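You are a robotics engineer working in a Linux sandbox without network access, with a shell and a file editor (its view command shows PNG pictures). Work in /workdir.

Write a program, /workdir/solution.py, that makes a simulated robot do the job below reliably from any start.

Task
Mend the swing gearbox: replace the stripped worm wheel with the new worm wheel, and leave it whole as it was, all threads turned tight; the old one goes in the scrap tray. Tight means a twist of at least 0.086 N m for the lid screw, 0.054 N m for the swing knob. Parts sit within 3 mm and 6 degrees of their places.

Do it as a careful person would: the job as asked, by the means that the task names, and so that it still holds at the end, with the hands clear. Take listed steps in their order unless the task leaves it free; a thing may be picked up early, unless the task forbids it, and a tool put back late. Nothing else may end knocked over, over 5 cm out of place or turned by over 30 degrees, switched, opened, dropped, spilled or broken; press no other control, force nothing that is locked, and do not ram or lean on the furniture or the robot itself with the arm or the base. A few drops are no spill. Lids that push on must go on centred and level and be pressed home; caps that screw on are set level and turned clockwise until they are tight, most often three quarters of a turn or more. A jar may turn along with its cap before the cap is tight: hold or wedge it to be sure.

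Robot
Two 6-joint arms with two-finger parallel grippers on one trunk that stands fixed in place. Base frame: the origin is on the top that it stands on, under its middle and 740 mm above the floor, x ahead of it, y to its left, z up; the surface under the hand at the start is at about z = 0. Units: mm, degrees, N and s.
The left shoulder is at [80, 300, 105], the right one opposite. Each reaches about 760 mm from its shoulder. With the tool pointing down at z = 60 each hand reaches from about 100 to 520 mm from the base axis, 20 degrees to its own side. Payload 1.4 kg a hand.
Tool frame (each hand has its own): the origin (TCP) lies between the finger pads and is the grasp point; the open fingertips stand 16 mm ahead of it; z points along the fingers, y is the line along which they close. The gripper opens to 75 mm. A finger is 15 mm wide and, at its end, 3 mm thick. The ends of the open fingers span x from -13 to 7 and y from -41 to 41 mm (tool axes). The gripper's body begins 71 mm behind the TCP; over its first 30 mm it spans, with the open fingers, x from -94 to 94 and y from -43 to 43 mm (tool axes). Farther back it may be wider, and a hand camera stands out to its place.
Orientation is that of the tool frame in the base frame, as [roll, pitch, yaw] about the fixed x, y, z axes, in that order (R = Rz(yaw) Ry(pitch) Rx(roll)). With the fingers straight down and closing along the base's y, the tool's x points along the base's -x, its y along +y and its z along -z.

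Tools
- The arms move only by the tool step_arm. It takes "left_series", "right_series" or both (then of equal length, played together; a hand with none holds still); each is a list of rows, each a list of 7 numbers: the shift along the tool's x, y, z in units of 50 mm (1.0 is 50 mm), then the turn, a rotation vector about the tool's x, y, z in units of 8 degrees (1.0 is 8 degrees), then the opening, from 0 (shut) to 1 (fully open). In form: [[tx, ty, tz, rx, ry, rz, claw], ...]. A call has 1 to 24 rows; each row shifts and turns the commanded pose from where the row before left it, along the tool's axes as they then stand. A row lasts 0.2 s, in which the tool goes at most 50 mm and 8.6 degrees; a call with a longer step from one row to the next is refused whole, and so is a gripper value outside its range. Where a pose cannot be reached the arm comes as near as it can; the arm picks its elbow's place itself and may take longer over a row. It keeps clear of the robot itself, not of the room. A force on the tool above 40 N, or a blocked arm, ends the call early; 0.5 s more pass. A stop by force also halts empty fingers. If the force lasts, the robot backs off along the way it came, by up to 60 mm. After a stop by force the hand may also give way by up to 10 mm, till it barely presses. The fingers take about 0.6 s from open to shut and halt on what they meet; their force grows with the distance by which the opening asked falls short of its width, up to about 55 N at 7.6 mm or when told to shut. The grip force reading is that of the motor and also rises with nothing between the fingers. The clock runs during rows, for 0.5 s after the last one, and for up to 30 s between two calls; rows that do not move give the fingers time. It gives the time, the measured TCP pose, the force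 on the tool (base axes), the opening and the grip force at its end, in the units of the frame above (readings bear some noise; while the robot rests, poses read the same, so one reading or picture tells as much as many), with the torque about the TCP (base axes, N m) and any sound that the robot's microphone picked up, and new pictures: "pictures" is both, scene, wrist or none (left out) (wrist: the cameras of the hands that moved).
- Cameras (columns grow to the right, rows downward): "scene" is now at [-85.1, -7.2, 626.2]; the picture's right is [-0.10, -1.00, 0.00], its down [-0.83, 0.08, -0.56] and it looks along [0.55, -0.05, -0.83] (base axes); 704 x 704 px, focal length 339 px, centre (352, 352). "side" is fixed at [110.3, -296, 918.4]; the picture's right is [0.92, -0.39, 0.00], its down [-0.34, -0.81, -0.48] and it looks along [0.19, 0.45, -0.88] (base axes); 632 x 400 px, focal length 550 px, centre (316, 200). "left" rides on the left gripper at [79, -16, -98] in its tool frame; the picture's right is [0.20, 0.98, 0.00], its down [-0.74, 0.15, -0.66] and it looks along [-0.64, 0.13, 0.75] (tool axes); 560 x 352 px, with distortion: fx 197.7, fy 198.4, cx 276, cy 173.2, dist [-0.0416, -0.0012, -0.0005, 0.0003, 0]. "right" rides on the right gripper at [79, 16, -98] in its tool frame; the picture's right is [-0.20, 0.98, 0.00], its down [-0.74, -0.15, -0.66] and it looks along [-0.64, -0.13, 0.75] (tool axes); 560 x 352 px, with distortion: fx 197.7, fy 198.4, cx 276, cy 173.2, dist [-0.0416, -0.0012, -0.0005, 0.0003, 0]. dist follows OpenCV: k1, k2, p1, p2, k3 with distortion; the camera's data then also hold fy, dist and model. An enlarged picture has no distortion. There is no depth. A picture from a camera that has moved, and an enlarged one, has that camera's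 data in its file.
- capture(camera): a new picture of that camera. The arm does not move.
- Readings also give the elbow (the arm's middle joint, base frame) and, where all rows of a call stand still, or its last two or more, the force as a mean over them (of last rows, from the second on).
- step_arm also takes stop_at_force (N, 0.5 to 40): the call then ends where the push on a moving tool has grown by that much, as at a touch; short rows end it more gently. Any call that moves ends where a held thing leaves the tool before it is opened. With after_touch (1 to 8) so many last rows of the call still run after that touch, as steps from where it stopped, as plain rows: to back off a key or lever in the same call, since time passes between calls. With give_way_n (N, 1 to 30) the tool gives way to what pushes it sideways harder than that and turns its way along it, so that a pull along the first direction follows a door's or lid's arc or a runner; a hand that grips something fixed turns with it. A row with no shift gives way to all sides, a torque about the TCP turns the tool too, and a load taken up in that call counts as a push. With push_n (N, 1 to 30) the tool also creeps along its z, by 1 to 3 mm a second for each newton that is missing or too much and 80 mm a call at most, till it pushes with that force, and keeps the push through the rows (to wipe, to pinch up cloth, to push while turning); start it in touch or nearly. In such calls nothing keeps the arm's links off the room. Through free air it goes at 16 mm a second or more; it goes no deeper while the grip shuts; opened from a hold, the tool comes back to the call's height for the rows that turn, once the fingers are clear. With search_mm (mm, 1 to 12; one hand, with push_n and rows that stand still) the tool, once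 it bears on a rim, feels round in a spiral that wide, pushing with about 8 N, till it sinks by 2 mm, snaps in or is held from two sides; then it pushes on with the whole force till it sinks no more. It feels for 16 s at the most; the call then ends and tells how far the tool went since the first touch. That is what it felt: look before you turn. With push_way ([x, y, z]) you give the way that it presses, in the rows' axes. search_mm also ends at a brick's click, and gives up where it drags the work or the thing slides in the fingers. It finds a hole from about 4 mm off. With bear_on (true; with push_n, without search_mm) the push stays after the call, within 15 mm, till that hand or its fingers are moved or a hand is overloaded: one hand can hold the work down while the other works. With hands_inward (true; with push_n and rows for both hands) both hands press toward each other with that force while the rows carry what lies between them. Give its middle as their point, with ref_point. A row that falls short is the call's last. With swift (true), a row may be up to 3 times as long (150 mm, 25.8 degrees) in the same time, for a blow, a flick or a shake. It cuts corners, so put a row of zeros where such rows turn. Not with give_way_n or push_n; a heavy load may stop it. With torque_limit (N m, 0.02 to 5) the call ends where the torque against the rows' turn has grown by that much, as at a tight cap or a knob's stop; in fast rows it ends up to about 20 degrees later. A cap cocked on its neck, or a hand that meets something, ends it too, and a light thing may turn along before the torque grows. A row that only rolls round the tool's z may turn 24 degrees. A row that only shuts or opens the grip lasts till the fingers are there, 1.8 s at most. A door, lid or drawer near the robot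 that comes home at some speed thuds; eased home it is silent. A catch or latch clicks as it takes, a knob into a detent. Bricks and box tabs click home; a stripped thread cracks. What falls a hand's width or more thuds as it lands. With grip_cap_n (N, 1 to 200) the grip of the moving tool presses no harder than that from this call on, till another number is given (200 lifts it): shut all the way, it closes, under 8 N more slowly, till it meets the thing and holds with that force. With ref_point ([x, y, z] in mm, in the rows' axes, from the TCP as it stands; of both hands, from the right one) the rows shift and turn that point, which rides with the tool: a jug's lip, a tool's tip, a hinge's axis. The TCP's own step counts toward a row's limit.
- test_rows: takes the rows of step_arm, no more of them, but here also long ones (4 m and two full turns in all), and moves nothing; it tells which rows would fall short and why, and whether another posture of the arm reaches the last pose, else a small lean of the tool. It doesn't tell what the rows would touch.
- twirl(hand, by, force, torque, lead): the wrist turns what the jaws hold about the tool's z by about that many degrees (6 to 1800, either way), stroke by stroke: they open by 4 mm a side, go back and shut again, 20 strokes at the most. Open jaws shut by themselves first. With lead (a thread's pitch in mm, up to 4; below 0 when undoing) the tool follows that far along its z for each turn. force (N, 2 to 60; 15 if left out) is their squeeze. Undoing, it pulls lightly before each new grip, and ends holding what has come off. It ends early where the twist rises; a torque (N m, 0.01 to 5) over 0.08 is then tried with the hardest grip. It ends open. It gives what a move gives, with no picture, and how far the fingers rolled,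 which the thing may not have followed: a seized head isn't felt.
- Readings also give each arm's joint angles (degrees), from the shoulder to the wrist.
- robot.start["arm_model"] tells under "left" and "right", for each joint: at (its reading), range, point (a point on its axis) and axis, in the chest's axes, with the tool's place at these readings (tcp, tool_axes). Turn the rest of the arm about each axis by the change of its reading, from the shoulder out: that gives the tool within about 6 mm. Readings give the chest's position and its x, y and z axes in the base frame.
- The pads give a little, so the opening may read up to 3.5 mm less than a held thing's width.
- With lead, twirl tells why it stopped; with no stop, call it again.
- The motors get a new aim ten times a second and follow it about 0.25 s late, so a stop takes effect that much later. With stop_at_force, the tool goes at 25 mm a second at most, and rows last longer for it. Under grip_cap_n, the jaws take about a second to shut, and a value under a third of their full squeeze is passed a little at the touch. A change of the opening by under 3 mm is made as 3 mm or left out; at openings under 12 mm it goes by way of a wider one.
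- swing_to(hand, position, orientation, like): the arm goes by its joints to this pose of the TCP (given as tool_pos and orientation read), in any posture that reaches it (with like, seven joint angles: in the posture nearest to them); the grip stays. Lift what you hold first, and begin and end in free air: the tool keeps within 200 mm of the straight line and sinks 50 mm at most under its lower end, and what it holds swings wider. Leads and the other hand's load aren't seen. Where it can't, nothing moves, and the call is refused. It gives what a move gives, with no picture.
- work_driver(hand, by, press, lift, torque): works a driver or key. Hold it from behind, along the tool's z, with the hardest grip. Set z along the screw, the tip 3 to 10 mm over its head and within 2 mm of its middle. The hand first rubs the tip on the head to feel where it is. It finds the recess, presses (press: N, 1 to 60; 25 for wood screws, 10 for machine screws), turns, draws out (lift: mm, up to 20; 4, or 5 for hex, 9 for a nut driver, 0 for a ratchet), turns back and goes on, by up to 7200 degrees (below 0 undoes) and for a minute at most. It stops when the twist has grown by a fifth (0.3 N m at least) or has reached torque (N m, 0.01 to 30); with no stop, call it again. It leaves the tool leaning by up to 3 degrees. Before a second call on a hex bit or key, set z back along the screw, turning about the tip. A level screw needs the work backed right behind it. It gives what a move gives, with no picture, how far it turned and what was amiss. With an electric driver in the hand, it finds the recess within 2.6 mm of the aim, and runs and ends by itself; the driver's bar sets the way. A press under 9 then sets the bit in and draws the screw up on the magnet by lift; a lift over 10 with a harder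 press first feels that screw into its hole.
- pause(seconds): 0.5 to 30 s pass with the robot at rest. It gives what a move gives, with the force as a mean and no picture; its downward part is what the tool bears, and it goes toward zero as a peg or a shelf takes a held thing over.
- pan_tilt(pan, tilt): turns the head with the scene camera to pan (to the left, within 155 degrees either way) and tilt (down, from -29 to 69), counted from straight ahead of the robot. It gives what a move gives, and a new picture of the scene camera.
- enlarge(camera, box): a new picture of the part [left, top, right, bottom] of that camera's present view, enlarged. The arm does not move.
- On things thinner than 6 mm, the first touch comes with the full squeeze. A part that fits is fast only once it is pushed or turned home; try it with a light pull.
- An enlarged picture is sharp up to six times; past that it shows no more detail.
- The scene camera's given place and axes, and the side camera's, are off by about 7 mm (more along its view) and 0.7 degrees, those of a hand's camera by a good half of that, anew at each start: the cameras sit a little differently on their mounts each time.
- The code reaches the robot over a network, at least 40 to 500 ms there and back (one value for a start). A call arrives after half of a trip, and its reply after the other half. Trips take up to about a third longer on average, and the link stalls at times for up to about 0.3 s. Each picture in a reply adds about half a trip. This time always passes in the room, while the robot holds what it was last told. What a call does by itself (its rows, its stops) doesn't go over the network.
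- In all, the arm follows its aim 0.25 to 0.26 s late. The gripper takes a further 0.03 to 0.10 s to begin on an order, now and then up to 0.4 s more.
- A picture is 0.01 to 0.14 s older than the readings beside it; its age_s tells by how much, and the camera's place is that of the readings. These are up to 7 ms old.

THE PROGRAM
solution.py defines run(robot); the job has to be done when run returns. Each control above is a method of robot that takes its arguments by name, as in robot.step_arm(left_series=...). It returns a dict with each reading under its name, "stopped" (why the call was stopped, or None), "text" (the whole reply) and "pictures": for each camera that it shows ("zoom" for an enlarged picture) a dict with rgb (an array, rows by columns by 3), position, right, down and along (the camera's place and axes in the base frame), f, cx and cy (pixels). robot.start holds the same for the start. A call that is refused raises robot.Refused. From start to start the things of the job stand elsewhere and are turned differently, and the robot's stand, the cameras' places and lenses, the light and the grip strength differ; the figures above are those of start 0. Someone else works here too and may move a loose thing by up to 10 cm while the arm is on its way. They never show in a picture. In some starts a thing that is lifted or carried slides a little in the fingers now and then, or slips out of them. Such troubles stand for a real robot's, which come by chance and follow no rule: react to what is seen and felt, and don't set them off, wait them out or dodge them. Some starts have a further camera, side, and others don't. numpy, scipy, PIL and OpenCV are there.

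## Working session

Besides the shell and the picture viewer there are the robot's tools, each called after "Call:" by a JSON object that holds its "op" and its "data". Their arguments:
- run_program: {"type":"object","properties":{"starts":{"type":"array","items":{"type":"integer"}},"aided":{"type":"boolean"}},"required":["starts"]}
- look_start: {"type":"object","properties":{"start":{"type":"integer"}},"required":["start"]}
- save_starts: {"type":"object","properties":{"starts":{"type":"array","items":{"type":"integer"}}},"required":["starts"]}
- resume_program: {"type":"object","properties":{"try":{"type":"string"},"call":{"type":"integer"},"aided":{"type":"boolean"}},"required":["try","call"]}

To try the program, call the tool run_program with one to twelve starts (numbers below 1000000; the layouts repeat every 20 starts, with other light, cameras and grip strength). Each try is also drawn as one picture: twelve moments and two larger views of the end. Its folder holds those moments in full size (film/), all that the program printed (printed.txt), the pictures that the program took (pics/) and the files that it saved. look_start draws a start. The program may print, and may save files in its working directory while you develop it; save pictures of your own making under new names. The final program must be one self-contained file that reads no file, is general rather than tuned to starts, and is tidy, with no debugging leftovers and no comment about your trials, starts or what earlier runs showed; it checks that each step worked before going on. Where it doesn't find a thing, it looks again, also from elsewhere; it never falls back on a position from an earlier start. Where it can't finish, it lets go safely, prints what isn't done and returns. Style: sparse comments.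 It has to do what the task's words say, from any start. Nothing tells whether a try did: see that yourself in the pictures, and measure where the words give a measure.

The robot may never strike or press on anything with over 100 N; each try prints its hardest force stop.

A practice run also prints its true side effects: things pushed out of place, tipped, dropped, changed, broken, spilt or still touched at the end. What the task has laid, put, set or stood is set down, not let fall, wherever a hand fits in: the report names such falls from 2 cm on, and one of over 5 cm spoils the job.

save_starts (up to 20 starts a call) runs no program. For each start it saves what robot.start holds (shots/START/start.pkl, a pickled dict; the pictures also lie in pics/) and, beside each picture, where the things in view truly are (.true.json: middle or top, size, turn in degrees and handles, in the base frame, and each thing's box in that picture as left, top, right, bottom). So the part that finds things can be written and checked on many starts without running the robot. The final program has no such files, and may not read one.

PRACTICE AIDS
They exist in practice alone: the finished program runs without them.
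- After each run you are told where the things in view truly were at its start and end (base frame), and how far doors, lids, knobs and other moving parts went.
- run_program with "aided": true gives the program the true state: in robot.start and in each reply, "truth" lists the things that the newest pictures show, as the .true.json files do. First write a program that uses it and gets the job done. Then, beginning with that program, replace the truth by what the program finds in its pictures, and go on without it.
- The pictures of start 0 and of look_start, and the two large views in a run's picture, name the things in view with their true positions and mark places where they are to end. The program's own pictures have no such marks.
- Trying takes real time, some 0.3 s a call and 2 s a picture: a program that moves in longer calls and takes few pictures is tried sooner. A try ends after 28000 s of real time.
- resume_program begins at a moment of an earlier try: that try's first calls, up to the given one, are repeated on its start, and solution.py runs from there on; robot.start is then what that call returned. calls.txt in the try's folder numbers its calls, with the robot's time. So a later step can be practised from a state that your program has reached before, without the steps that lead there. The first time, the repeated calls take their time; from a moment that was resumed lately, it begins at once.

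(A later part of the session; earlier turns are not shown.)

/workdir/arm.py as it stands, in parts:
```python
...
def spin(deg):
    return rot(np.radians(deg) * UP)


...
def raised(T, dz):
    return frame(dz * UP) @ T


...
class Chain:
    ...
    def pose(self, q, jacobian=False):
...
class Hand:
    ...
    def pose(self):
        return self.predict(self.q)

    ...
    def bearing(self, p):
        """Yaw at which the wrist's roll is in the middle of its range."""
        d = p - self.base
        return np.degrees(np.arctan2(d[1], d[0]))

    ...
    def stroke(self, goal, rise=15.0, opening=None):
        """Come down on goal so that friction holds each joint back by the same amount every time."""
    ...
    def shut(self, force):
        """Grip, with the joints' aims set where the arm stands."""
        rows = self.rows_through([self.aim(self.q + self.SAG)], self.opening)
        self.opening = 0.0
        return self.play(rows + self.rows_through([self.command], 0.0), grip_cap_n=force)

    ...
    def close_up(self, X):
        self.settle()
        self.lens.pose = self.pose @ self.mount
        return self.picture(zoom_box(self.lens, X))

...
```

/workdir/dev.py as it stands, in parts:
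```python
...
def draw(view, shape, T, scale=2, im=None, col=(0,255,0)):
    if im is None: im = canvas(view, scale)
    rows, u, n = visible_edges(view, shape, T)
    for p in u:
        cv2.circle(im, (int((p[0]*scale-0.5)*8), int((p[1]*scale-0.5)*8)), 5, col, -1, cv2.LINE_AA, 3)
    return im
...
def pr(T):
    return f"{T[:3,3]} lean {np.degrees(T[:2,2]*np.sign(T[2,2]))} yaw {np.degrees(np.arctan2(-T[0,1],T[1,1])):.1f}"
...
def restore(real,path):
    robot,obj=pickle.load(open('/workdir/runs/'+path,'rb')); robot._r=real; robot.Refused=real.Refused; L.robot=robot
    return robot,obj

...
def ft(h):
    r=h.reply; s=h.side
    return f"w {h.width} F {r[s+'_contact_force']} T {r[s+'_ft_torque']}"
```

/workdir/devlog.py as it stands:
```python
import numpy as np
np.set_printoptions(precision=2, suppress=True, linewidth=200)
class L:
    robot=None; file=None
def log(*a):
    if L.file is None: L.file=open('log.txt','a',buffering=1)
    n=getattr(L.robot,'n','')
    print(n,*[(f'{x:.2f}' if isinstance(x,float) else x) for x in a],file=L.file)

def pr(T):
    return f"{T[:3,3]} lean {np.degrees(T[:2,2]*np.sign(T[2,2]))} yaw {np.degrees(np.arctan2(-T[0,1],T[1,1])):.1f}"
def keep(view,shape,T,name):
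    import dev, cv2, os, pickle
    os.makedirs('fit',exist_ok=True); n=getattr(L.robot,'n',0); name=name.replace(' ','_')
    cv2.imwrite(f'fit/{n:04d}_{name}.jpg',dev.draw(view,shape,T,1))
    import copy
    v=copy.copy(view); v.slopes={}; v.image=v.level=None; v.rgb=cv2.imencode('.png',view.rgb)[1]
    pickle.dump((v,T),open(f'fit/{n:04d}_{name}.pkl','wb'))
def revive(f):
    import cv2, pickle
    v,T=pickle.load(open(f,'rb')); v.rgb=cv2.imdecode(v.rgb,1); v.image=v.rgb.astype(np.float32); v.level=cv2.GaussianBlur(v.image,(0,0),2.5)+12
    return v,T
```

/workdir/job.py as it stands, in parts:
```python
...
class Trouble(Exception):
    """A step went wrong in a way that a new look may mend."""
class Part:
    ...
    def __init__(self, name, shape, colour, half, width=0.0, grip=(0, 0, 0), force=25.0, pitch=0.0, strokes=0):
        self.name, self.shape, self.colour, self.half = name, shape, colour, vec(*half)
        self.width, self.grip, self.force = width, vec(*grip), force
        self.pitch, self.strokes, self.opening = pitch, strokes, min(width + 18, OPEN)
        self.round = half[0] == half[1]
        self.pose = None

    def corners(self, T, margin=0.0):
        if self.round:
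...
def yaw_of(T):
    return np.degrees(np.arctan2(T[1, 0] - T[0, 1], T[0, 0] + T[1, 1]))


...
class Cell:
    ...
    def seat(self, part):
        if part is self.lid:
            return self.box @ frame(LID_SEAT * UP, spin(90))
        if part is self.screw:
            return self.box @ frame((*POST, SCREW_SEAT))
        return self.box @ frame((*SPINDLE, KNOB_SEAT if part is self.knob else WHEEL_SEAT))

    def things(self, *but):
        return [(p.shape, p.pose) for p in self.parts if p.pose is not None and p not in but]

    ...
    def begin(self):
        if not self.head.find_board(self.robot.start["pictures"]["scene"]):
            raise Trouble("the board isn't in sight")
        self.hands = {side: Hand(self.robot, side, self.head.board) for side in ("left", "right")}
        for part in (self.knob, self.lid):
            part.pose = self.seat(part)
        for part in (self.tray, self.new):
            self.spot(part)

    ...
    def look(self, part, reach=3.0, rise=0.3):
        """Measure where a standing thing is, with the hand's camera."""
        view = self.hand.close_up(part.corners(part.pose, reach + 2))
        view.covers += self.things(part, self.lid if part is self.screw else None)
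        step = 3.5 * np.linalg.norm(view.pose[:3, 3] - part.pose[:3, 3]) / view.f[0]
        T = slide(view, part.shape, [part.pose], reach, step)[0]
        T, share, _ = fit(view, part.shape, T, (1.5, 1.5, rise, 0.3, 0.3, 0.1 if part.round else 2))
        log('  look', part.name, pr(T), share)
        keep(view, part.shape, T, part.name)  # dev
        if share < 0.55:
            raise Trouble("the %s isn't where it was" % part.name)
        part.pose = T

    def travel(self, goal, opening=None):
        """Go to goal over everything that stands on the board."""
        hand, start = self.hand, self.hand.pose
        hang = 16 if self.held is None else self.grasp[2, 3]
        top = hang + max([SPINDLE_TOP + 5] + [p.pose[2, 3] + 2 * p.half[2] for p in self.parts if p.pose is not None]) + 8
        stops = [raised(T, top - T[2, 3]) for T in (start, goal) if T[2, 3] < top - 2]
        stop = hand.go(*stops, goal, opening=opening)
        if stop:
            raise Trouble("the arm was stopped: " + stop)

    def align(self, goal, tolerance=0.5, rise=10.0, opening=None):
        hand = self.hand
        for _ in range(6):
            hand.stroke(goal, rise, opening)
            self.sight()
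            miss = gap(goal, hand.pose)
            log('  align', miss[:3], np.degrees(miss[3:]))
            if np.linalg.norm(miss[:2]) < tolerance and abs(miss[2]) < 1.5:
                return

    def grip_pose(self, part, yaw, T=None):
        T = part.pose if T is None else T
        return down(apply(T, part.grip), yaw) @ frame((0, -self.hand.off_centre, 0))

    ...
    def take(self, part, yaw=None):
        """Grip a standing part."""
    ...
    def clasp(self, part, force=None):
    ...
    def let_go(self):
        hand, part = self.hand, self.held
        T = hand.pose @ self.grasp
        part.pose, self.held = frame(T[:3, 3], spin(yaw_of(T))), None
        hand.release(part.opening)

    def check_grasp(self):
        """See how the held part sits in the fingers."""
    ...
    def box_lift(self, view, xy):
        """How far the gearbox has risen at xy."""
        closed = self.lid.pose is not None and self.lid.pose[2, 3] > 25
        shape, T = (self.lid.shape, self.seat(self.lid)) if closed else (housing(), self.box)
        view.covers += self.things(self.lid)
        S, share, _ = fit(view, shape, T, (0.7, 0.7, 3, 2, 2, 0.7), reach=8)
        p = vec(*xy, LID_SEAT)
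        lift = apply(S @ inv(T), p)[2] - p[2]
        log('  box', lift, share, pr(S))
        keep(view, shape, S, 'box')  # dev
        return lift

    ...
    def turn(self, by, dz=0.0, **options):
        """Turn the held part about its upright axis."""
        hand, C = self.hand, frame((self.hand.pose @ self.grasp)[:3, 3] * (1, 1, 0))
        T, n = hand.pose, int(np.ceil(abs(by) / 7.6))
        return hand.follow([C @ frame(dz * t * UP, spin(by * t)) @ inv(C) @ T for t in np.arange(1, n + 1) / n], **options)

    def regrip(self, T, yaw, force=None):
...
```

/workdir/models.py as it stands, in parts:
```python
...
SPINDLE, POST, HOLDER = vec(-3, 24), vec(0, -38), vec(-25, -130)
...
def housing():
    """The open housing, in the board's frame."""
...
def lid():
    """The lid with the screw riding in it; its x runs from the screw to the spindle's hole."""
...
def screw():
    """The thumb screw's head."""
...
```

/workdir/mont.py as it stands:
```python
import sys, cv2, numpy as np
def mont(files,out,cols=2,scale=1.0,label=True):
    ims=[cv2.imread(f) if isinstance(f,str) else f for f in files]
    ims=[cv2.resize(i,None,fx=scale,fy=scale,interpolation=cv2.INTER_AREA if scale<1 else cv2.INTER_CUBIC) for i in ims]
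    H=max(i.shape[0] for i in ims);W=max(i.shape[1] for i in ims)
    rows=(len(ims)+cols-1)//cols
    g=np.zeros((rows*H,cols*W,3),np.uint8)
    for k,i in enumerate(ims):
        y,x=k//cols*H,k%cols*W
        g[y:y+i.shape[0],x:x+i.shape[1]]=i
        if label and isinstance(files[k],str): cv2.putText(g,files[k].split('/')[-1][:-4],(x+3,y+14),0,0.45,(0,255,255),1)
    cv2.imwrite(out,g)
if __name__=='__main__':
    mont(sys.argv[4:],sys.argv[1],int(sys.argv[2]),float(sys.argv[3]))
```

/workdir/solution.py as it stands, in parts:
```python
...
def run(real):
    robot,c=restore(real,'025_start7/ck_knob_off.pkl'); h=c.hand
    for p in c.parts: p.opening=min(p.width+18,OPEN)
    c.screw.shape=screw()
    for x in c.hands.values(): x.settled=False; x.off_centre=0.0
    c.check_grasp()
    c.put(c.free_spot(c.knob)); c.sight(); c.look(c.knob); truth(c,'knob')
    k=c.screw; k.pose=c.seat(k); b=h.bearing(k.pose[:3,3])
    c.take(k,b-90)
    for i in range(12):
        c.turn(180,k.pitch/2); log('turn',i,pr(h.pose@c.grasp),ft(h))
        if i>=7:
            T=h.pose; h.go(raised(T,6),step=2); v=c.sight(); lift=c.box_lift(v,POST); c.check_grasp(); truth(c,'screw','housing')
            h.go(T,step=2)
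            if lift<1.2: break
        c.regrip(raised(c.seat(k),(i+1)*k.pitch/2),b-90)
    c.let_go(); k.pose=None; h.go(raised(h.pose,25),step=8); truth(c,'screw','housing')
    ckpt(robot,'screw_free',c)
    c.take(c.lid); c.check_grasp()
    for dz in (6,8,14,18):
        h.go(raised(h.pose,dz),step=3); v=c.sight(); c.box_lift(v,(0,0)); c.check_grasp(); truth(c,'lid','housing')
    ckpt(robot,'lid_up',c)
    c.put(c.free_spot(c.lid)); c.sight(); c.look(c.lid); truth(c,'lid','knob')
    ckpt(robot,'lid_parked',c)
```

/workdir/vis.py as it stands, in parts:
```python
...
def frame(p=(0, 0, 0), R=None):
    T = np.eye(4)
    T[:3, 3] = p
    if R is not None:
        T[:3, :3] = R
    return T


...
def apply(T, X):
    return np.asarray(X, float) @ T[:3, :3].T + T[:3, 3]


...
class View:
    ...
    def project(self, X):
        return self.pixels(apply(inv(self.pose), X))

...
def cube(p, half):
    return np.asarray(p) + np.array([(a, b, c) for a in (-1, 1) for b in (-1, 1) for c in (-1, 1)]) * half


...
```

Call:
{"op": "resume_program", "data": {"try": "025_start7", "call": 141, "aided": true}}

```text
start 7: the program crashed; ended at 300 s after 24 calls; force stops 0; side effects: none; picture: runs/028_start7/film.png
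truly, at the start (base frame, mm): new worm wheel middle [192.0, 71.0, 23.0], turned -81.0 degrees; gearbox lid middle [220.0, -95.0, 43.0], turned -90.0 degrees; lid screw middle [220.0, -133.0, 55.0], turned -90.0 degrees; swing knob middle [217.0, -71.0, 69.0], turned -90.0 degrees; scrap top [325.0, -19.0, 16.0], turned -46.0 degrees; gearbox leaflet middle [545.0, -95.0, 133.0], turned -90.0 degrees; gearbox board middle [265.0, -95.0, 13.0], turned -90.0 degrees; gearbox housing middle [220.0, -88.0, 40.0], turned -90.0 degrees; scrap tray middle [325.0, -19.0, 23.0], turned -46.0 degrees
truly, at the end (base frame, mm): new worm wheel middle [192.0, 71.0, 23.0], turned -80.0 degrees; gearbox lid middle [220.0, -95.0, 43.0], turned -90.0 degrees; lid screw middle [220.0, -133.0, 55.0], turned -90.0 degrees; swing knob middle [319.0, -142.0, 25.0], turned -30.0 degrees; scrap top [325.0, -19.0, 16.0], turned -46.0 degrees; gearbox housing middle [220.0, -88.0, 40.0], turned -90.0 degrees; gearbox board middle [265.0, -95.0, 13.0], turned -90.0 degrees; scrap tray middle [325.0, -19.0, 23.0], turned -46.0 degrees; gearbox leaflet middle [545.0, -95.0, 133.0], turned -90.0 degrees
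Traceback (most recent call last):
  File "solution.py", line 13, in run
    c.take(k,b-90)
    ~~~~~~^^^^^^^^
  File "/workdir/job.py", line 174, in take
    self.look(part, 8)
    ~~~~~~~~~^^^^^^^^^
  File "/workdir/job.py", line 128, in look
    raise Trouble("the %s isn't where it was" % part.name)
job.Trouble: the lid screw isn't where it was
```

```bash
cd /workdir && cut -c1-170 runs/028_start7/log.txt | tail -n +8
```

```text
158   look swing knob [ 99.41 -47.43  11.93] lean [-0.04  0.2 ] yaw 30.3 0.73
160 TRUTH wing knob [ 99. -47.  25.] y-30 t0;
164   fix 0.89 [0.22 0.83 0.58] [  1.02 -37.15 106.59] lean [-0.37 -0.45] yaw -43.4
165   look lid screw [ -0.81 -37.11  53.61] lean [-0.15  0.15] yaw -0.0 0.53
```

```bash
cd /workdir && python3 - <<'E'
from dev import *
v,T=revive('runs/028_start7/fit/0165_lid_screw.pkl')
a=draw(v,screw(),T,3); u=(v.project(apply(T,(0,0,8)))*3).astype(int)
cv2.imwrite('pics/a.png',a[max(0,u[1]-330):u[1]+330,u[0]-330:u[0]+330])
E
```

```text
(no output)
```

View /workdir/pics/a.png

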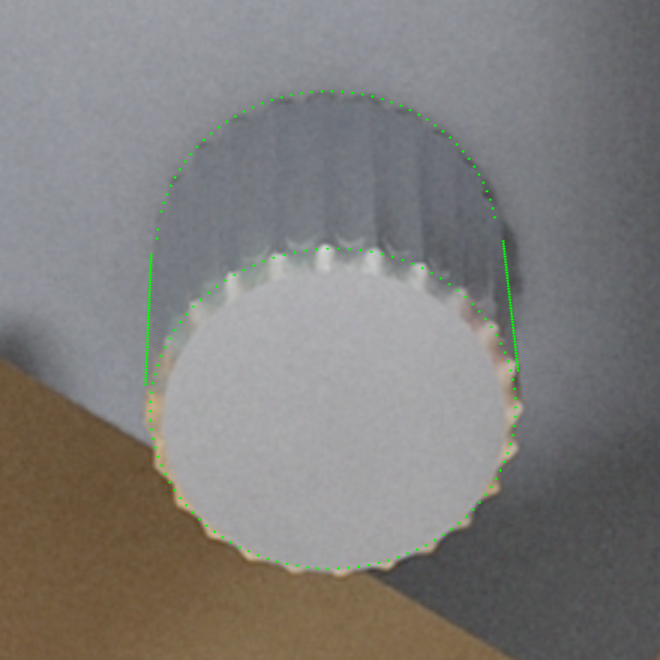

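```bash
cd /workdir && python3 - <<'E'
s=open('job.py').read()
s=s.replace('''        self.pose = None

    def corners''','''        self.pose, self.seated = None, False

    def corners''')
s=s.replace('''        """Measure where a standing thing is, with the hand's camera."""
''','''        """Measure where a standing thing is, with the hand's camera."""
        if part.seated:
            return self.look_at_box()
''')
s=s.replace('''    def travel(self''','''    def box_model(self):
        return (self.lid.shape, self.seat(self.lid)) if self.lid.seated else (housing(), self.box)

    def look_at_box(self):
        """The gearbox has some play in its frame."""
        view = self.hand.close_up(cube(40 * UP, (30, 54, 12)))
        view.covers += self.things(self.lid)
        shape, T = self.box_model()
        S, share, _ = fit(view, shape, T, (0.8, 0.8, 0.2, 0.2, 0.2, 0.7), reach=8)
        log('  boxpose', share, pr(S))
        keep(view, shape, S, 'boxpose')  # dev
        if share > 0.45:
            S = S @ inv(T) @ self.box
            move = frame(S[:3, 3] * (1, 1, 0), spin(yaw_of(S))) @ inv(self.box)
            self.box = move @ self.box
            for part in self.parts:
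                if part.seated and part.pose is not None:
                    part.pose = move @ part.pose

    def travel(self''')
s=s.replace('''        closed = self.lid.pose is not None and self.lid.pose[2, 3] > 25
        shape, T = (self.lid.shape, self.seat(self.lid)) if closed else (housing(), self.box)
''','''        shape, T = self.box_model()
''')
s=s.replace('''        for part in (self.knob, self.lid):
            part.pose = self.seat(part)
''','''        for part in (self.knob, self.screw, self.lid, self.old):
            part.pose, part.seated = self.seat(part), True
''')
open('job.py','w').write(s)
s=open('solution.py').read()
s=s.replace("    c.screw.shape=screw()\n","    c.screw.shape=screw()\n    for p in c.parts: p.seated=p in (c.screw,c.lid,c.old)\n    c.old.pose=c.seat(c.old)\n")
s=s.replace("c.take(c.lid); c.check_grasp()","c.take(c.lid); c.lid.seated=False; c.check_grasp()")
open('solution.py','w').write(s)
E
```

```text
(no output)
```

Call:
{"op": "resume_program", "data": {"try": "025_start7", "call": 141, "aided": true}}

```text
start 7: the program crashed; ended at 536 s after 165 calls; force stops 1, the hardest at 70 N; side effects: gb case was pushed out of place; picture: runs/029_start7/film.png
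truly, at the start (base frame, mm): new worm wheel middle [192.0, 71.0, 23.0], turned -81.0 degrees; gearbox lid middle [220.0, -95.0, 43.0], turned -90.0 degrees; lid screw middle [220.0, -133.0, 55.0], turned -90.0 degrees; swing knob middle [217.0, -71.0, 69.0], turned -90.0 degrees; scrap top [325.0, -19.0, 16.0], turned -46.0 degrees; gearbox leaflet middle [545.0, -95.0, 133.0], turned -90.0 degrees; gearbox board middle [265.0, -95.0, 13.0], turned -90.0 degrees; gearbox housing middle [220.0, -88.0, 40.0], turned -90.0 degrees; scrap tray middle [325.0, -19.0, 23.0], turned -46.0 degrees
truly, at the end (base frame, mm): new worm wheel middle [192.0, 71.0, 23.0], turned -81.0 degrees; gearbox lid middle [297.0, -252.0, 43.0], turned -90.0 degrees; lid screw middle [297.0, -290.0, 58.0], turned 89.0 degrees; swing knob middle [319.0, -143.0, 25.0], turned -30.0 degrees; scrap top [325.0, -19.0, 16.0], turned -46.0 degrees; gearbox housing middle [297.0, -245.0, 40.0], turned -90.0 degrees; gearbox board middle [265.0, -95.0, 13.0], turned -90.0 degrees; scrap tray middle [325.0, -19.0, 23.0], turned -46.0 degrees; gearbox leaflet middle [545.0, -95.0, 133.0], turned -90.0 degrees
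Traceback (most recent call last):
  File "solution.py", line 29, in run
    c.put(c.free_spot(c.lid)); c.sight(); c.look(c.lid); truth(c,'lid','knob')
                                          ~~~~~~^^^^^^^
  File "/workdir/job.py", line 130, in look
    raise Trouble("the %s isn't where it was" % part.name)
job.Trouble: the lid isn't where it was
```

```bash
cd /workdir && cut -c1-150 runs/029_start7/log.txt | tail -n +10
```

```text
164   fix 0.89 [0.31 0.63 0.48] [  0.44 -36.93 105.89] lean [-0.16 -0.48] yaw -43.5
165   boxpose 0.72 [-0.12  0.42 32.51] lean [0.29 0.11] yaw 89.9
168   fix 0.89 [ 0.98  0.08 -0.1 ] [  0.37 -37.5   72.05] lean [-0.31  0.12] yaw -44.6
169   boxpose 0.81 [-0.06  0.62 32.44] lean [0.17 0.09] yaw 89.9
169   take [-0.04  0.66  0.95] [ 0.12  0.31 -0.03]
170   clasp lid screw 15.40 [  0.08 -37.81  72.05] lean [-0.31  0.13] yaw -44.6
172 turn 0 [  0.77 -37.55  53.28] lean [-0.49 -0.04] yaw 134.3 w 15.5 F [4.5, 2.9, -0.3] T [0.11, -0.02, -0.1]
178   clasp lid screw 15.50 [ -0.55 -37.62  72.54] lean [0.24 0.3 ] yaw -44.6
180 turn 1 [  0.52 -37.37  53.74] lean [-0.78 -0.47] yaw 134.3 w 15.5 F [3.5, 4.0, -1.1] T [0.0, 0.0, -0.08]
186   clasp lid screw 15.50 [  1.79 -38.01  73.13] lean [ 0.21 -0.16] yaw -45.0
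188 turn 2 [  2.87 -37.65  54.19] lean [-0.63  0.2 ] yaw 133.7 w 15.5 F [3.4, 3.7, 0.5] T [0.0, -0.12, -0.05]
194   clasp lid screw 15.70 [ -1.05 -36.17  74.23] lean [-0.14  0.28] yaw -44.5
196 turn 3 [  1.04 -37.59  54.88] lean [-0.46 -0.35] yaw 134.9 w 15.7 F [4.8, 3.1, -0.4] T [0.03, -0.12, -0.09]
202   clasp lid screw 15.60 [ -0.51 -36.63  75.63] lean [0.04 0.21] yaw -44.5
204 turn 4 [  1.14 -37.44  54.74] lean [-0.53 -0.29] yaw 134.8 w 15.6 F [2.6, 3.0, 0.6] T [0.03, -0.11, -0.1]
210   clasp lid screw 15.50 [ -0.28 -37.55  74.34] lean [0.11 0.02] yaw -44.5
212 turn 5 [  0.78 -37.5   55.91] lean [-0.58 -0.12] yaw 134.3 w 15.5 F [3.3, 3.4, 0.4] T [0.03, -0.1, -0.05]
218   clasp lid screw 15.50 [  1.31 -38.11  74.98] lean [-0.02  0.25] yaw -44.8
220 turn 6 [  1.14 -37.61  55.59] lean [-0.46 -0.36] yaw 134.0 w 15.5 F [4.1, 2.9, 0.5] T [-0.07, -0.1, -0.07]
226   clasp lid screw 15.70 [ -0.46 -36.22  75.87] lean [ 0.19 -0.24] yaw -44.8
228 turn 7 [  1.67 -37.52  56.09] lean [-0.51 -0.06] yaw 134.5 w 15.7 F [4.4, 1.5, 0.7] T [0.08, -0.13, -0.07]
231   fix 0.83 [-1.42 -0.36  0.12] [  0.27 -39.85  79.19] lean [-0.44  0.58] yaw 135.0
231   box 1.41 0.70 [-0.69  0.37 33.94] lean [-0.41  0.1 ] yaw 89.8
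232   grasp lid screw 0.69 [-0.44 -0.32  0.63] [-0.13  3.06  0.  ] [-1.54 -1.16 20.7 ] free 0.79 [-1.99 -0.99 21.28] [-0.74  3.07  0.01]
234 TRUTH lid screw [  0. -38.  61.] y-91 t0; x housing [ 0.  7. 42.] y-90 t0;
241   clasp lid screw 15.50 [ -1.38 -37.62  75.42] lean [-0.18  0.29] yaw -44.4
243 turn 8 [ -1.07 -37.15  58.2 ] lean [-0.69 -0.85] yaw 134.7 w 15.5 F [2.2, 4.4, 0.4] T [0.01, -0.05, -0.05]
246   fix 0.84 [ 0.73 -1.73  0.12] [ -2.   -39.62  82.22] lean [-0.25 -0.79] yaw 135.3
246   box -2.55 0.86 [-0.84  0.59 30.6 ] lean [-0.98 -0.83] yaw 90.0
247   grasp lid screw 0.58 [ 1.44 -0.06  0.41] [-0.11  2.8   0.  ] [ 0.89 -1.22 19.63] free 0.62 [ 0.52 -1.24 20.29] [-0.21  3.21  0.01]
249 TRUTH lid screw [ -1. -39.  65.] y90 t1; x housing [-1.  7. 40.] y-90 t0;
255 TRUTH lid screw [  0. -38.  58.] y89 t0; x housing [ 0.  7. 40.] y-90 t0;
255 [ckpt screw_free call 255]
259   fix 0.83 [-0.03  0.3  -0.94] [-3.05 -2.91 84.39] lean [ 0.3 -0.2] yaw 90.6
260   boxpose 0.41 [ 0.04 -0.59 32.76] lean [-0.08  0.28] yaw 90.3
263   fix 0.92 [-0.13  0.25  0.19] [-0.93 -5.48 54.15] lean [ 0.24 -0.42] yaw 89.8
264   boxpose 0.58 [-0.23 -0.34 32.36] lean [0.07 0.02] yaw 90.2
264   take [-0.52 -0.87 -0.55] [-0.42 -0.24  0.03]
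265   clasp lid 55.50 [-1.23 -5.52 54.33] lean [ 0.16 -0.34] yaw 89.9
267   grasp lid 0.73 [-0.16  0.3   0.13] [-0.03  0.04 -0.32] [-5.19 -0.9  21.89] free 0.73 [-5.14 -1.03 22.26] [ 0.25 -0.76 -0.38]
270   fix 0.89 [ 0.4  -0.01 -0.02] [-0.42 -4.42 57.73] lean [ 0.09 -0.51] yaw 89.9
270   box 1.59 0.73 [-0.3  -0.42  1.59] lean [-0.47  0.33] yaw 0.3
271   grasp lid 0.73 [ 0.14 -0.16  0.18] [ 0.12 -0.75 -0.11] [-5.06 -1.07 22.06] free 0.73 [-5.15 -1.11 22.2 ] [ 0.23 -0.84 -0.13]
273 TRUTH arbox lid [ 1.  1. 47.] y-90 t0; lid screw [  0. -38.  59.] y89 t1; x housing [ 0.  7. 40.] y-90 t1;
276   fix 0.91 [ 0.38 -0.08  0.34] [ 0.14 -3.37 63.33] lean [ 0.14 -0.51] yaw 89.9
276   box -2.04 0.85 [-0.59 -0.48 -2.02] lean [-1.22 -2.64] yaw -0.1
277   grasp lid 0.73 [ 0.7   0.14 -0.14] [-0.04  0.33 -0.03] [-4.35 -0.92 21.93] free 0.74 [-4.26 -0.87 21.83] [-0.16  0.4  -0.03]
279 TRUTH arbox lid [ 1.  2. 52.] y-90 t0; lid screw [  1. -35.  65.] y89 t4; x housing [ 0.  8. 43.] y-90 t4;
282   fix 0.96 [-0.17  0.02 -0.31] [ 0.77 -2.34 73.51] lean [ 0.25 -0.34] yaw 89.9
282   box 0.81 0.91 [-0.49 -0.38  0.81] lean [-0.43  0.39] yaw -0.2
283   grasp lid 0.72 [-0.16  0.04 -0.17] [-0.02 -0.08 -0.06] [-4.52 -0.89 21.76] free 0.73 [-4.43 -0.86 21.67] [-0.13 -0.03 -0.05]
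285 TRUTH arbox lid [ 2.  3. 62.] y-90 t0; lid screw [  2. -34.  75.] y89 t4; x housing [ 1. 10. 54.] y-90 t4;
288   fix 0.94 [ 0.03  0.17 -0.01] [ 1.42 -1.33 87.92] lean [ 0.41 -0.01] yaw 89.9
288   box 1.04 0.39 [-0.4  -1.16  1.06] lean [-0.7  -2.93] yaw 0.2
289   grasp lid 0.79 [-0.16  0.21 -0.02] [-0.07 -0.03 -0.07] [-4.68 -0.68 21.74] free 0.76 [-4.61 -0.61 21.66] [-0.27  0.01 -0.1 ]
291 TRUTH arbox lid [ 2.  4. 77.] y-90 t0; lid screw [  2. -33.  90.] y89 t5; x housing [ 2. 11. 68.] y-90 t5;
291 [ckpt lid_up call 291]
291 spot [  80. -160.   12.] 8.96 38.04 241.58
295   fix 0.93 [-0.38 -0.84  0.7 ] [  75.59 -161.78   56.71] lean [0.8  0.07] yaw 89.3
296   grasp lid 0.80 [ 0.08 -0.09  0.12] [-0.03  0.09  0.08] [-4.6  -0.76 21.86] free 0.79 [-4.61 -0.76 21.88] [-0.08  0.1   0.09]
299   fix 0.94 [-0.02  0.58 -0.06] [  76.35 -161.68   53.9 ] lean [-0.05 -0.16] yaw 89.8
300   put [  75.06 -158.25   27.9 ] lean [-0.12  0.09] yaw 90.4
301    >> step_arm stopped in row 1 (right hand): the force on the tool passed its limit at 70 N (the readings are from after the stop); the commanded
302    >> swing_to  stops so far: 1, the hardest at 70 N
303    >> step_arm  stops so far: 1, the hardest at 70 N
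304    >> pause  stops so far: 1, the hardest at 70 N
305   fix 0.88 [-0.19 -0.55  0.48] [  72.09 -164.71   59.63] lean [0.82 0.7 ] yaw 90.2
306   look lid [  75.52 -161.29   12.05] lean [-0.07  0.01] yaw 89.9 0.37
```

```bash
cd /workdir && python3 - <<'E'
from dev import *
from mont import mont
import glob
ims=[]
for n in (231,246,270,276,282,288):
    v,T=revive(f'runs/029_start7/fit/{n:04d}_box.pkl')
    s=housing() if n>260 else lid()
    a=draw(v,s,T,3); u=(v.project((0,-25,35))*3).astype(int); u=np.clip(u,[280,230],[1400,820])
    a=a[u[1]-230:u[1]+230,u[0]-280:u[0]+280].copy(); cv2.putText(a,str(n),(3,14),0,0.5,(0,255,255),1); ims.append(a)
mont(ims,'pics/a.png',3)
E
```

```text
(no output)
```

View /workdir/pics/a.png

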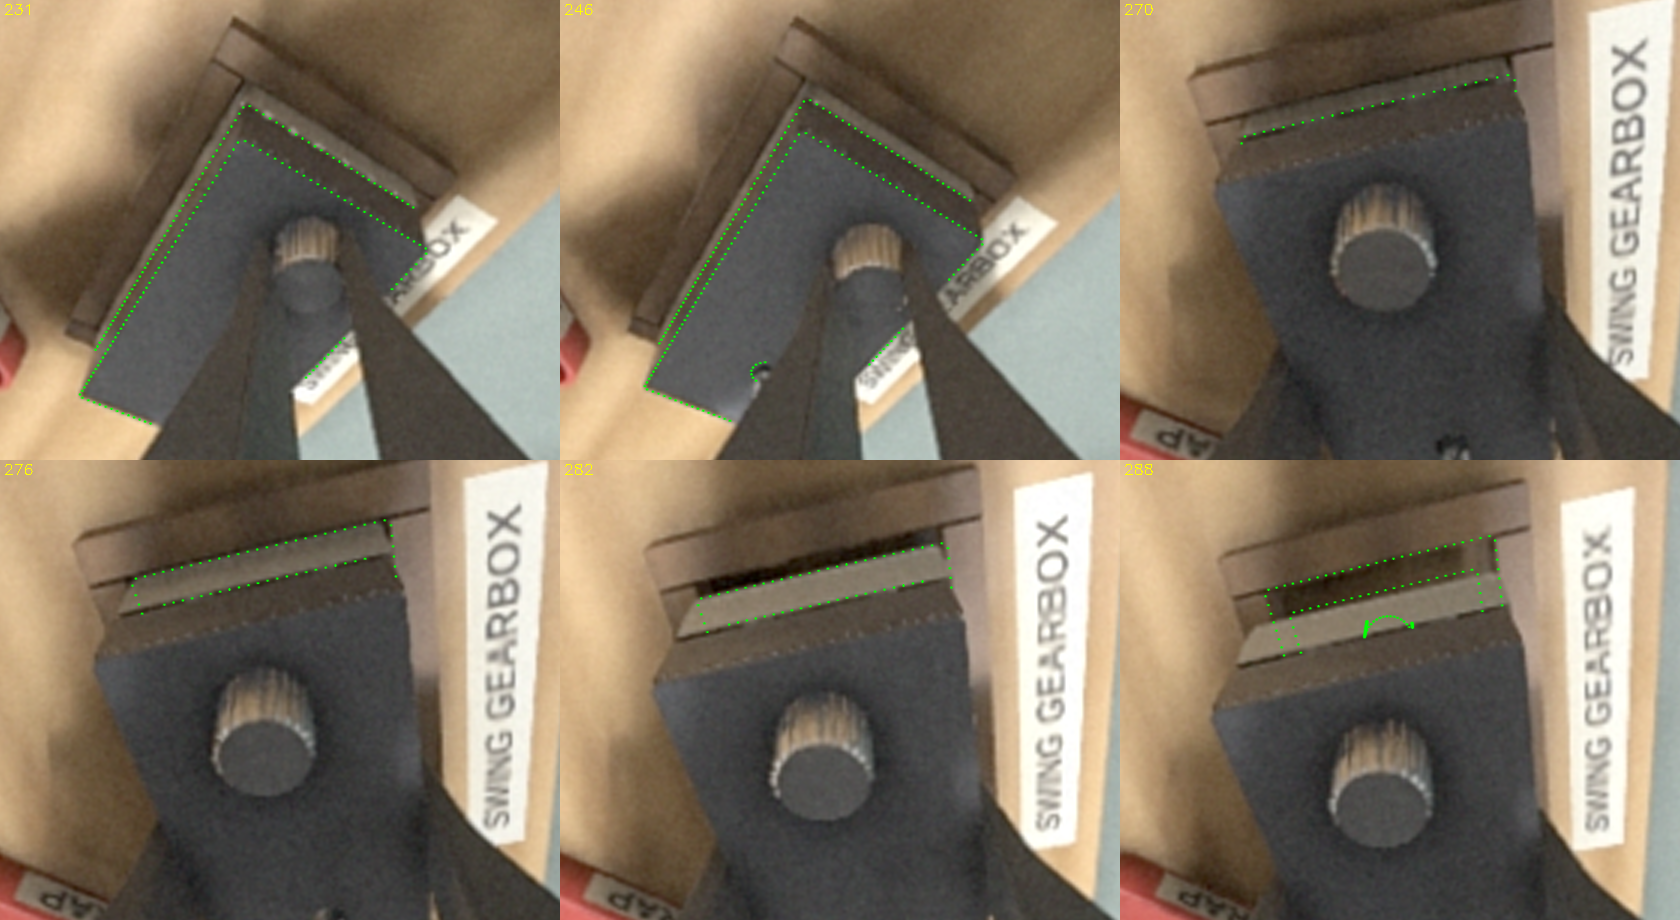

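```bash
cd /workdir && cat > solution.py <<'E'
import sys
sys.path.insert(0,'/workdir')
from job import *
from dev import *
def run(real):
    robot,c=restore(real,'029_start7/ck_screw_free.pkl'); h=c.hand; k=c.screw
    b=h.bearing(vec(*POST,0))
    def hz():
        T={t['name']:t for t in robot.capture(camera='scene')['truth']}
        return T['gearbox housing']['centre'][2],T['gearbox housing']['tilt'],T['gearbox lid']['centre'][2],T['lid screw']['yaw'] if 'lid screw' in T else None
    def grab(part,yaw):
        g=c.grip_pose(part,yaw); h.go(raised(h.pose,12),raised(g,22),opening=part.opening); h.stroke(g,10); h.stroke(g,10); c.clasp(part)
    for lift,ccw in ((0,90),(1,0),(1,20),(1,45),(1,90),(1,-10),(1,90),(1,170)):
        k.pose=raised(c.seat(k),3.4); grab(k,b-90)
        if lift:
            c.turn(30 if ccw<100 else 8); T=h.pose; h.go(raised(T,9),step=2); a=hz(); h.go(raised(T,-1),step=2)
        else: a=None
        y0=hz()[3]
        if ccw: c.turn(ccw)
        c.let_go(); k.pose=None; y1=hz()[3]
        c.lid.pose=c.seat(c.lid); grab(c.lid,90); T=h.pose; h.go(raised(T,13),step=2); r=hz(); h.go(raised(T,-2),step=2); c.let_go()
        print(lift,ccw,'pull',a,'yaw',y0,y1,'lid lift',r,hz())
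E
```

```text
(no output)
```

Call:
{"op": "resume_program", "data": {"try": "029_start7", "call": 114, "aided": true}}

```text
start 7: the program crashed; ended at 248 s after 9 calls; force stops 0; side effects: gb knob is still touched; picture: runs/030_start7/film.png
truly, at the start (base frame, mm): new worm wheel middle [192.0, 71.0, 23.0], turned -81.0 degrees; gearbox lid middle [220.0, -95.0, 43.0], turned -90.0 degrees; lid screw middle [220.0, -133.0, 55.0], turned -90.0 degrees; swing knob middle [217.0, -71.0, 69.0], turned -90.0 degrees; scrap top [325.0, -19.0, 16.0], turned -46.0 degrees; gearbox leaflet middle [545.0, -95.0, 133.0], turned -90.0 degrees; gearbox board middle [265.0, -95.0, 13.0], turned -90.0 degrees; gearbox housing middle [220.0, -88.0, 40.0], turned -90.0 degrees; scrap tray middle [325.0, -19.0, 23.0], turned -46.0 degrees
truly, at the end (base frame, mm): new worm wheel middle [192.0, 71.0, 23.0], turned -81.0 degrees; gearbox lid middle [220.0, -94.0, 44.0], turned -90.0 degrees; lid screw middle [220.0, -132.0, 57.0], turned -90.0 degrees; swing knob middle [217.0, -69.0, 74.0], turned 68.0 degrees; scrap top [325.0, -19.0, 16.0], turned -46.0 degrees; gearbox housing middle [220.0, -87.0, 41.0], turned -90.0 degrees; gearbox board middle [265.0, -95.0, 13.0], turned -90.0 degrees; scrap tray middle [325.0, -19.0, 23.0], turned -46.0 degrees; gearbox leaflet middle [545.0, -95.0, 133.0], turned -90.0 degrees
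Traceback (most recent call last):
  File "solution.py", line 14, in run
    k.pose=raised(c.seat(k),3.4); grab(k,b-90)
                                  ~~~~^^^^^^^^
  File "solution.py", line 12, in grab
    g=c.grip_pose(part,yaw); h.go(raised(h.pose,12),raised(g,22),opening=part.opening); h.stroke(g,10); h.stroke(g,10); c.clasp(part)
                                                                                                                        ~~~~~~~^^^^^^
  File "/workdir/job.py", line 214, in clasp
    raise Trouble("the grip missed the " + part.name)
job.Trouble: the grip missed the lid screw
```

```bash
cd /workdir && head -3 runs/029_start7/calls.txt; tail -2 runs/029_start7/calls.txt; head -3 runs/030_start7/calls.txt
```

```text
1 0.2 s enlarge
2 0.6 s enlarge
3 1.0 s enlarge
305 535.8 s capture
306 536.1 s enlarge
1 0.2 s enlarge
2 0.6 s enlarge
3 1.0 s enlarge
```

Call:
{"op": "resume_program", "data": {"try": "029_start7", "call": 255, "aided": true}}

```text
start 7: the program crashed; ended at 593 s after 63 calls; force stops 0; side effects: gb case tipped; gb case was pushed out of place; gb lid is still touched; picture: runs/031_start7/film.png
truly, at the start (base frame, mm): new worm wheel middle [192.0, 71.0, 23.0], turned -81.0 degrees; gearbox lid middle [220.0, -95.0, 43.0], turned -90.0 degrees; lid screw middle [220.0, -133.0, 55.0], turned -90.0 degrees; swing knob middle [217.0, -71.0, 69.0], turned -90.0 degrees; scrap top [325.0, -19.0, 16.0], turned -46.0 degrees; gearbox leaflet middle [545.0, -95.0, 133.0], turned -90.0 degrees; gearbox board middle [265.0, -95.0, 13.0], turned -90.0 degrees; gearbox housing middle [220.0, -88.0, 40.0], turned -90.0 degrees; scrap tray middle [325.0, -19.0, 23.0], turned -46.0 degrees
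truly, at the end (base frame, mm): new worm wheel middle [292.0, 51.0, 23.0], turned -102.0 degrees; gearbox lid middle [235.0, -104.0, 52.0], turned -113.0 degrees; lid screw middle [210.0, -135.0, 58.0], turned 67.0 degrees; swing knob middle [331.0, -194.0, 25.0], turned -52.0 degrees; scrap top [382.0, -82.0, 16.0], turned -68.0 degrees; gearbox housing middle [242.0, -100.0, 50.0], turned -114.0 degrees; gearbox board middle [299.0, -130.0, 13.0], turned -112.0 degrees; scrap tray middle [382.0, -82.0, 23.0], turned -68.0 degrees; gearbox leaflet middle [579.0, -108.0, 133.0], turned -97.0 degrees
0 90 pull None yaw 89.0 92.0 lid lift (43.0, 4, 51.0, 92.0) (40.0, 0, 43.0, 92.0)
1 0 pull (44.0, 0, 47.0, 89.0) yaw 89.0 89.0 lid lift (44.0, 4, 52.0, 89.0) (40.0, 0, 43.0, 88.0)
Traceback (most recent call last):
  File "solution.py", line 14, in run
    k.pose=raised(c.seat(k),3.4); grab(k,b-90)
                                  ~~~~^^^^^^^^
  File "solution.py", line 12, in grab
    g=c.grip_pose(part,yaw); h.go(raised(h.pose,12),raised(g,22),opening=part.opening); h.stroke(g,10); h.stroke(g,10); c.clasp(part)
                                                                                                                        ~~~~~~~^^^^^^
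  File "/workdir/job.py", line 214, in clasp
    raise Trouble("the grip missed the " + part.name)
job.Trouble: the grip missed the lid screw
```

View /workdir/runs/031_start7/film.png

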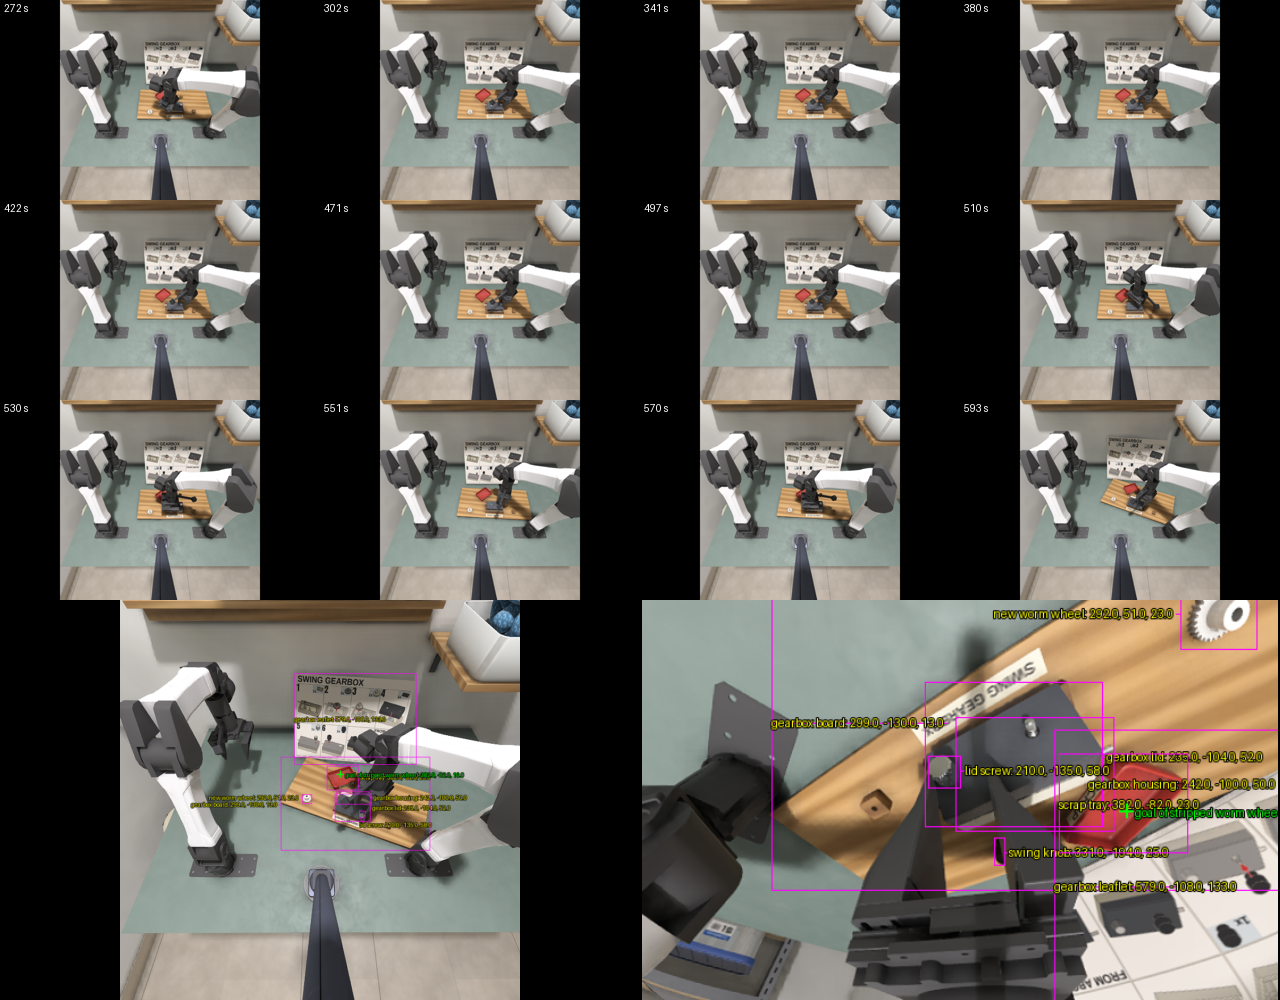

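```bash
cd /workdir && cut -c1-250 runs/031_start7/log.txt; tail -22 runs/031_start7/calls.txt | tr '\n' ';'
```

```text
263   clasp lid screw 15.50 [ -0.71 -38.74  76.04] lean [0.47 0.27] yaw -44.7
275   clasp lid 55.50 [-0.65 -5.23 54.79] lean [ 0.06 -0.13] yaw 89.8
282    >> step_arm stopped in row 14 (right hand): the held thing left the tool; the commanded pose is now the measured one 
288   clasp lid screw 15.60 [  0.54 -37.76  75.8 ] lean [-0.04 -0.26] yaw -44.5
303   clasp lid 56.50 [ 3.57 -5.72 53.17] lean [-1.21  0.02] yaw 89.6
310    >> step_arm stopped in row 17 (right hand): the arm was blocked; the commanded pose is now the measured one stops so far: 1
311    >> step_arm stopped in row 7 (right hand): the held thing left the tool; the commanded pose is now the measured one stops so far: 1
312    >> step_arm  stops so far: 1
313    >> pause  stops so far: 1
314    >> step_arm  stops so far: 1
315    >> pause  stops so far: 1
316    >> step_arm  stops so far: 1
316   clasp lid screw 0.00 [ -8.63 -29.87  87.83] lean [ 2.13 -2.92] yaw -41.4
317    >> step_arm  stops so far: 1
318    >> swing_to  stops so far: 1
297 557.1 s step_arm;298 559.2 s step_arm;299 560.7 s pause;300 561.8 s step_arm;301 563.9 s step_arm;302 565.5 s pause;303 567.4 s step_arm;304 569.5 s step_arm;305 569.7 s capture;306 571.7 s step_arm;307 572.9 s step_arm;308 573.8 s swing_to;309 574.0 s capture;310 578.1 s step_arm;311 580.2 s step_arm;312 583.5 s step_arm;313 585.0 s pause;314 587.2 s step_arm;315 588.7 s pause;316 591.3 s step_arm;317 592.4 s step_arm;318 593.3 s swing_to;
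```

```bash
cd /workdir && python3 - <<'E'
s=open('job.py').read()
old=s[s.index("        stops = [raised(T, top - T[2, 3])"):s.index("    def align(")]
new='''        stop = start[2, 3] < top - 2 and hand.go(raised(start, top - start[2, 3]))
        stop = stop or hand.go(*[raised(goal, top - goal[2, 3])] * int(goal[2, 3] < top - 2), goal, opening=opening)
        if stop:
            raise Trouble("the arm was stopped: " + stop)

'''
open('job.py','w').write(s.replace(old,new))
E
cat > solution.py <<'E'
import sys
sys.path.insert(0,'/workdir')
from job import *
from dev import *
def run(real):
    robot,c=restore(real,'029_start7/ck_screw_free.pkl'); h=c.hand; k=c.screw
    b=h.bearing(vec(*POST,0))
    def hz():
        T={t['name']:t for t in robot.capture(camera='right')['truth']}
        s=T['lid screw']
        return s['yaw'],s['centre'][2],s['tilt'],s['foot_top_z'],T['gearbox lid']['centre'][2],T['gearbox lid']['yaw']
    z=h.close_up(cube((0,-38,62),16)); cv2.imwrite('jam.png',z.rgb[...,::-1])
    k.pose=raised(c.seat(k),3.4); c.take(k,b); print(hz())
    for f,a in ((25,30),(25,-30),(25,-30),(25,30),(25,30),(45,30),(45,-30),(45,-30),(45,60)):
        h.shut(f); c.turn(a); print(f,a,hz(),ft(h))
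E
```

```text
(no output)
```

Call:
{"op": "resume_program", "data": {"try": "029_start7", "call": 255, "aided": true}}

```text
start 7: the program ran to its end; ended at 531 s after 40 calls; force stops 0; side effects: gb screw is still touched; picture: runs/032_start7/film.png
truly, at the start (base frame, mm): new worm wheel middle [192.0, 71.0, 23.0], turned -81.0 degrees; gearbox lid middle [220.0, -95.0, 43.0], turned -90.0 degrees; lid screw middle [220.0, -133.0, 55.0], turned -90.0 degrees; swing knob middle [217.0, -71.0, 69.0], turned -90.0 degrees; scrap top [325.0, -19.0, 16.0], turned -46.0 degrees; gearbox leaflet middle [545.0, -95.0, 133.0], turned -90.0 degrees; gearbox board middle [265.0, -95.0, 13.0], turned -90.0 degrees; gearbox housing middle [220.0, -88.0, 40.0], turned -90.0 degrees; scrap tray middle [325.0, -19.0, 23.0], turned -46.0 degrees
truly, at the end (base frame, mm): new worm wheel middle [192.0, 71.0, 23.0], turned -80.0 degrees; gearbox lid middle [219.0, -95.0, 43.0], turned -90.0 degrees; lid screw middle [220.0, -132.0, 59.0], turned 123.0 degrees; swing knob middle [319.0, -143.0, 25.0], turned -30.0 degrees; scrap top [325.0, -19.0, 16.0], turned -46.0 degrees; gearbox housing middle [219.0, -88.0, 40.0], turned -90.0 degrees; gearbox board middle [265.0, -95.0, 13.0], turned -90.0 degrees; scrap tray middle [325.0, -19.0, 23.0], turned -46.0 degrees; gearbox leaflet middle [545.0, -95.0, 133.0], turned -90.0 degrees
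(89.0, 58.0, 0, [44.0, 72.0], 43.0, -90.0)
25 30 (92.0, 58.0, 0, [44.0, 72.0], 43.0, -89.0) w 15.6 F [4.3, 4.8, 0.1] T [-0.03, -0.03, -0.16]
25 -30 (62.0, 58.0, 0, [44.0, 72.0], 43.0, -90.0) w 15.5 F [-4.6, -3.7, -0.1] T [0.13, 0.01, 0.1]
25 -30 (33.0, 58.0, 0, [44.0, 72.0], 43.0, -90.0) w 15.5 F [3.5, 3.2, 0.1] T [0.09, 0.03, 0.07]
25 30 (63.0, 58.0, 0, [44.0, 72.0], 43.0, -90.0) w 15.5 F [0.4, -0.8, -0.4] T [0.03, 0.11, -0.09]
25 30 (92.0, 58.0, 0, [44.0, 72.0], 43.0, -90.0) w 15.5 F [4.0, 3.6, 0.9] T [-0.04, -0.02, -0.07]
45 30 (122.0, 59.0, 1, [45.0, 73.0], 43.0, -90.0) w 15.2 F [4.1, 2.8, 1.3] T [0.02, -0.04, -0.05]
45 -30 (92.0, 58.0, 0, [44.0, 72.0], 43.0, -90.0) w 15.2 F [-3.3, -3.4, -0.5] T [0.04, 0.06, 0.03]
45 -30 (63.0, 58.0, 0, [44.0, 72.0], 43.0, -91.0) w 15.2 F [-2.9, -2.1, -0.4] T [0.19, 0.09, 0.06]
45 60 (123.0, 59.0, 1, [45.0, 73.0], 43.0, -90.0) w 15.2 F [3.9, 2.8, 1.0] T [0.01, -0.1, -0.03]
```

```bash
cd /workdir && cat > solution.py <<'E'
import sys
sys.path.insert(0,'/workdir')
from job import *
from dev import *
def run(real):
    robot,c=restore(real,'029_start7/ck_screw_free.pkl'); h=c.hand; k=c.screw
    b=h.bearing(vec(*POST,0))
    def sy():
        s={t['name']:t for t in robot.capture(camera='right')['truth']}['lid screw']
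        return int(s['yaw']),int(s['centre'][2]),s['tilt']
    def hz():
        T={t['name']:t for t in robot.capture(camera='scene')['truth']}
        return T['gearbox housing']['centre'][2],T['gearbox housing']['tilt'],T['gearbox lid']['centre'][2]
    def grab(part,yaw):
        g=c.grip_pose(part,yaw); c.travel(raised(g,30),part.opening); h.stroke(g,10); h.stroke(g,10); c.clasp(part)
    def lidtest():
        c.let_go(); k.pose=None; c.lid.pose=c.seat(c.lid); grab(c.lid,90); T=h.pose; h.go(raised(T,11),step=2); r=hz(); h.go(raised(T,-2),step=2); c.let_go()
        return 'CAUGHT' if r[0]>40 or r[1]>1 else 'free',r
    def start():
        k.pose=raised(c.seat(k),3.4); grab(k,b-30)
    start(); h.shut(45); a=sy(); c.turn(50); print('hard ccw',a,sy(),lidtest())
    for name in ('plain','small','regrip','regrip ccw','lift2','lift4','cw5','cw12'):
        start(); a=sy(); c.turn(-(15 if name=='small' else 60),-1); c.turn(150 if name!='small' else 100,-0.5); a2=sy()
        if name.startswith('regrip'):
            c.regrip(raised(c.seat(k),3.4),b-60)
            if 'ccw' in name: c.turn(90,-1)
        if name.startswith('lift'):
            T=h.pose; h.go(raised(T,3+int(name[4:])),step=1.5); a2=(a2,sy()); h.go(raised(T,-1),step=1.5)
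        if name.startswith('cw'): c.turn(-int(name[2:]))
        print(name,a,a2,sy(),lidtest())
E
```

```text
(no output)
```

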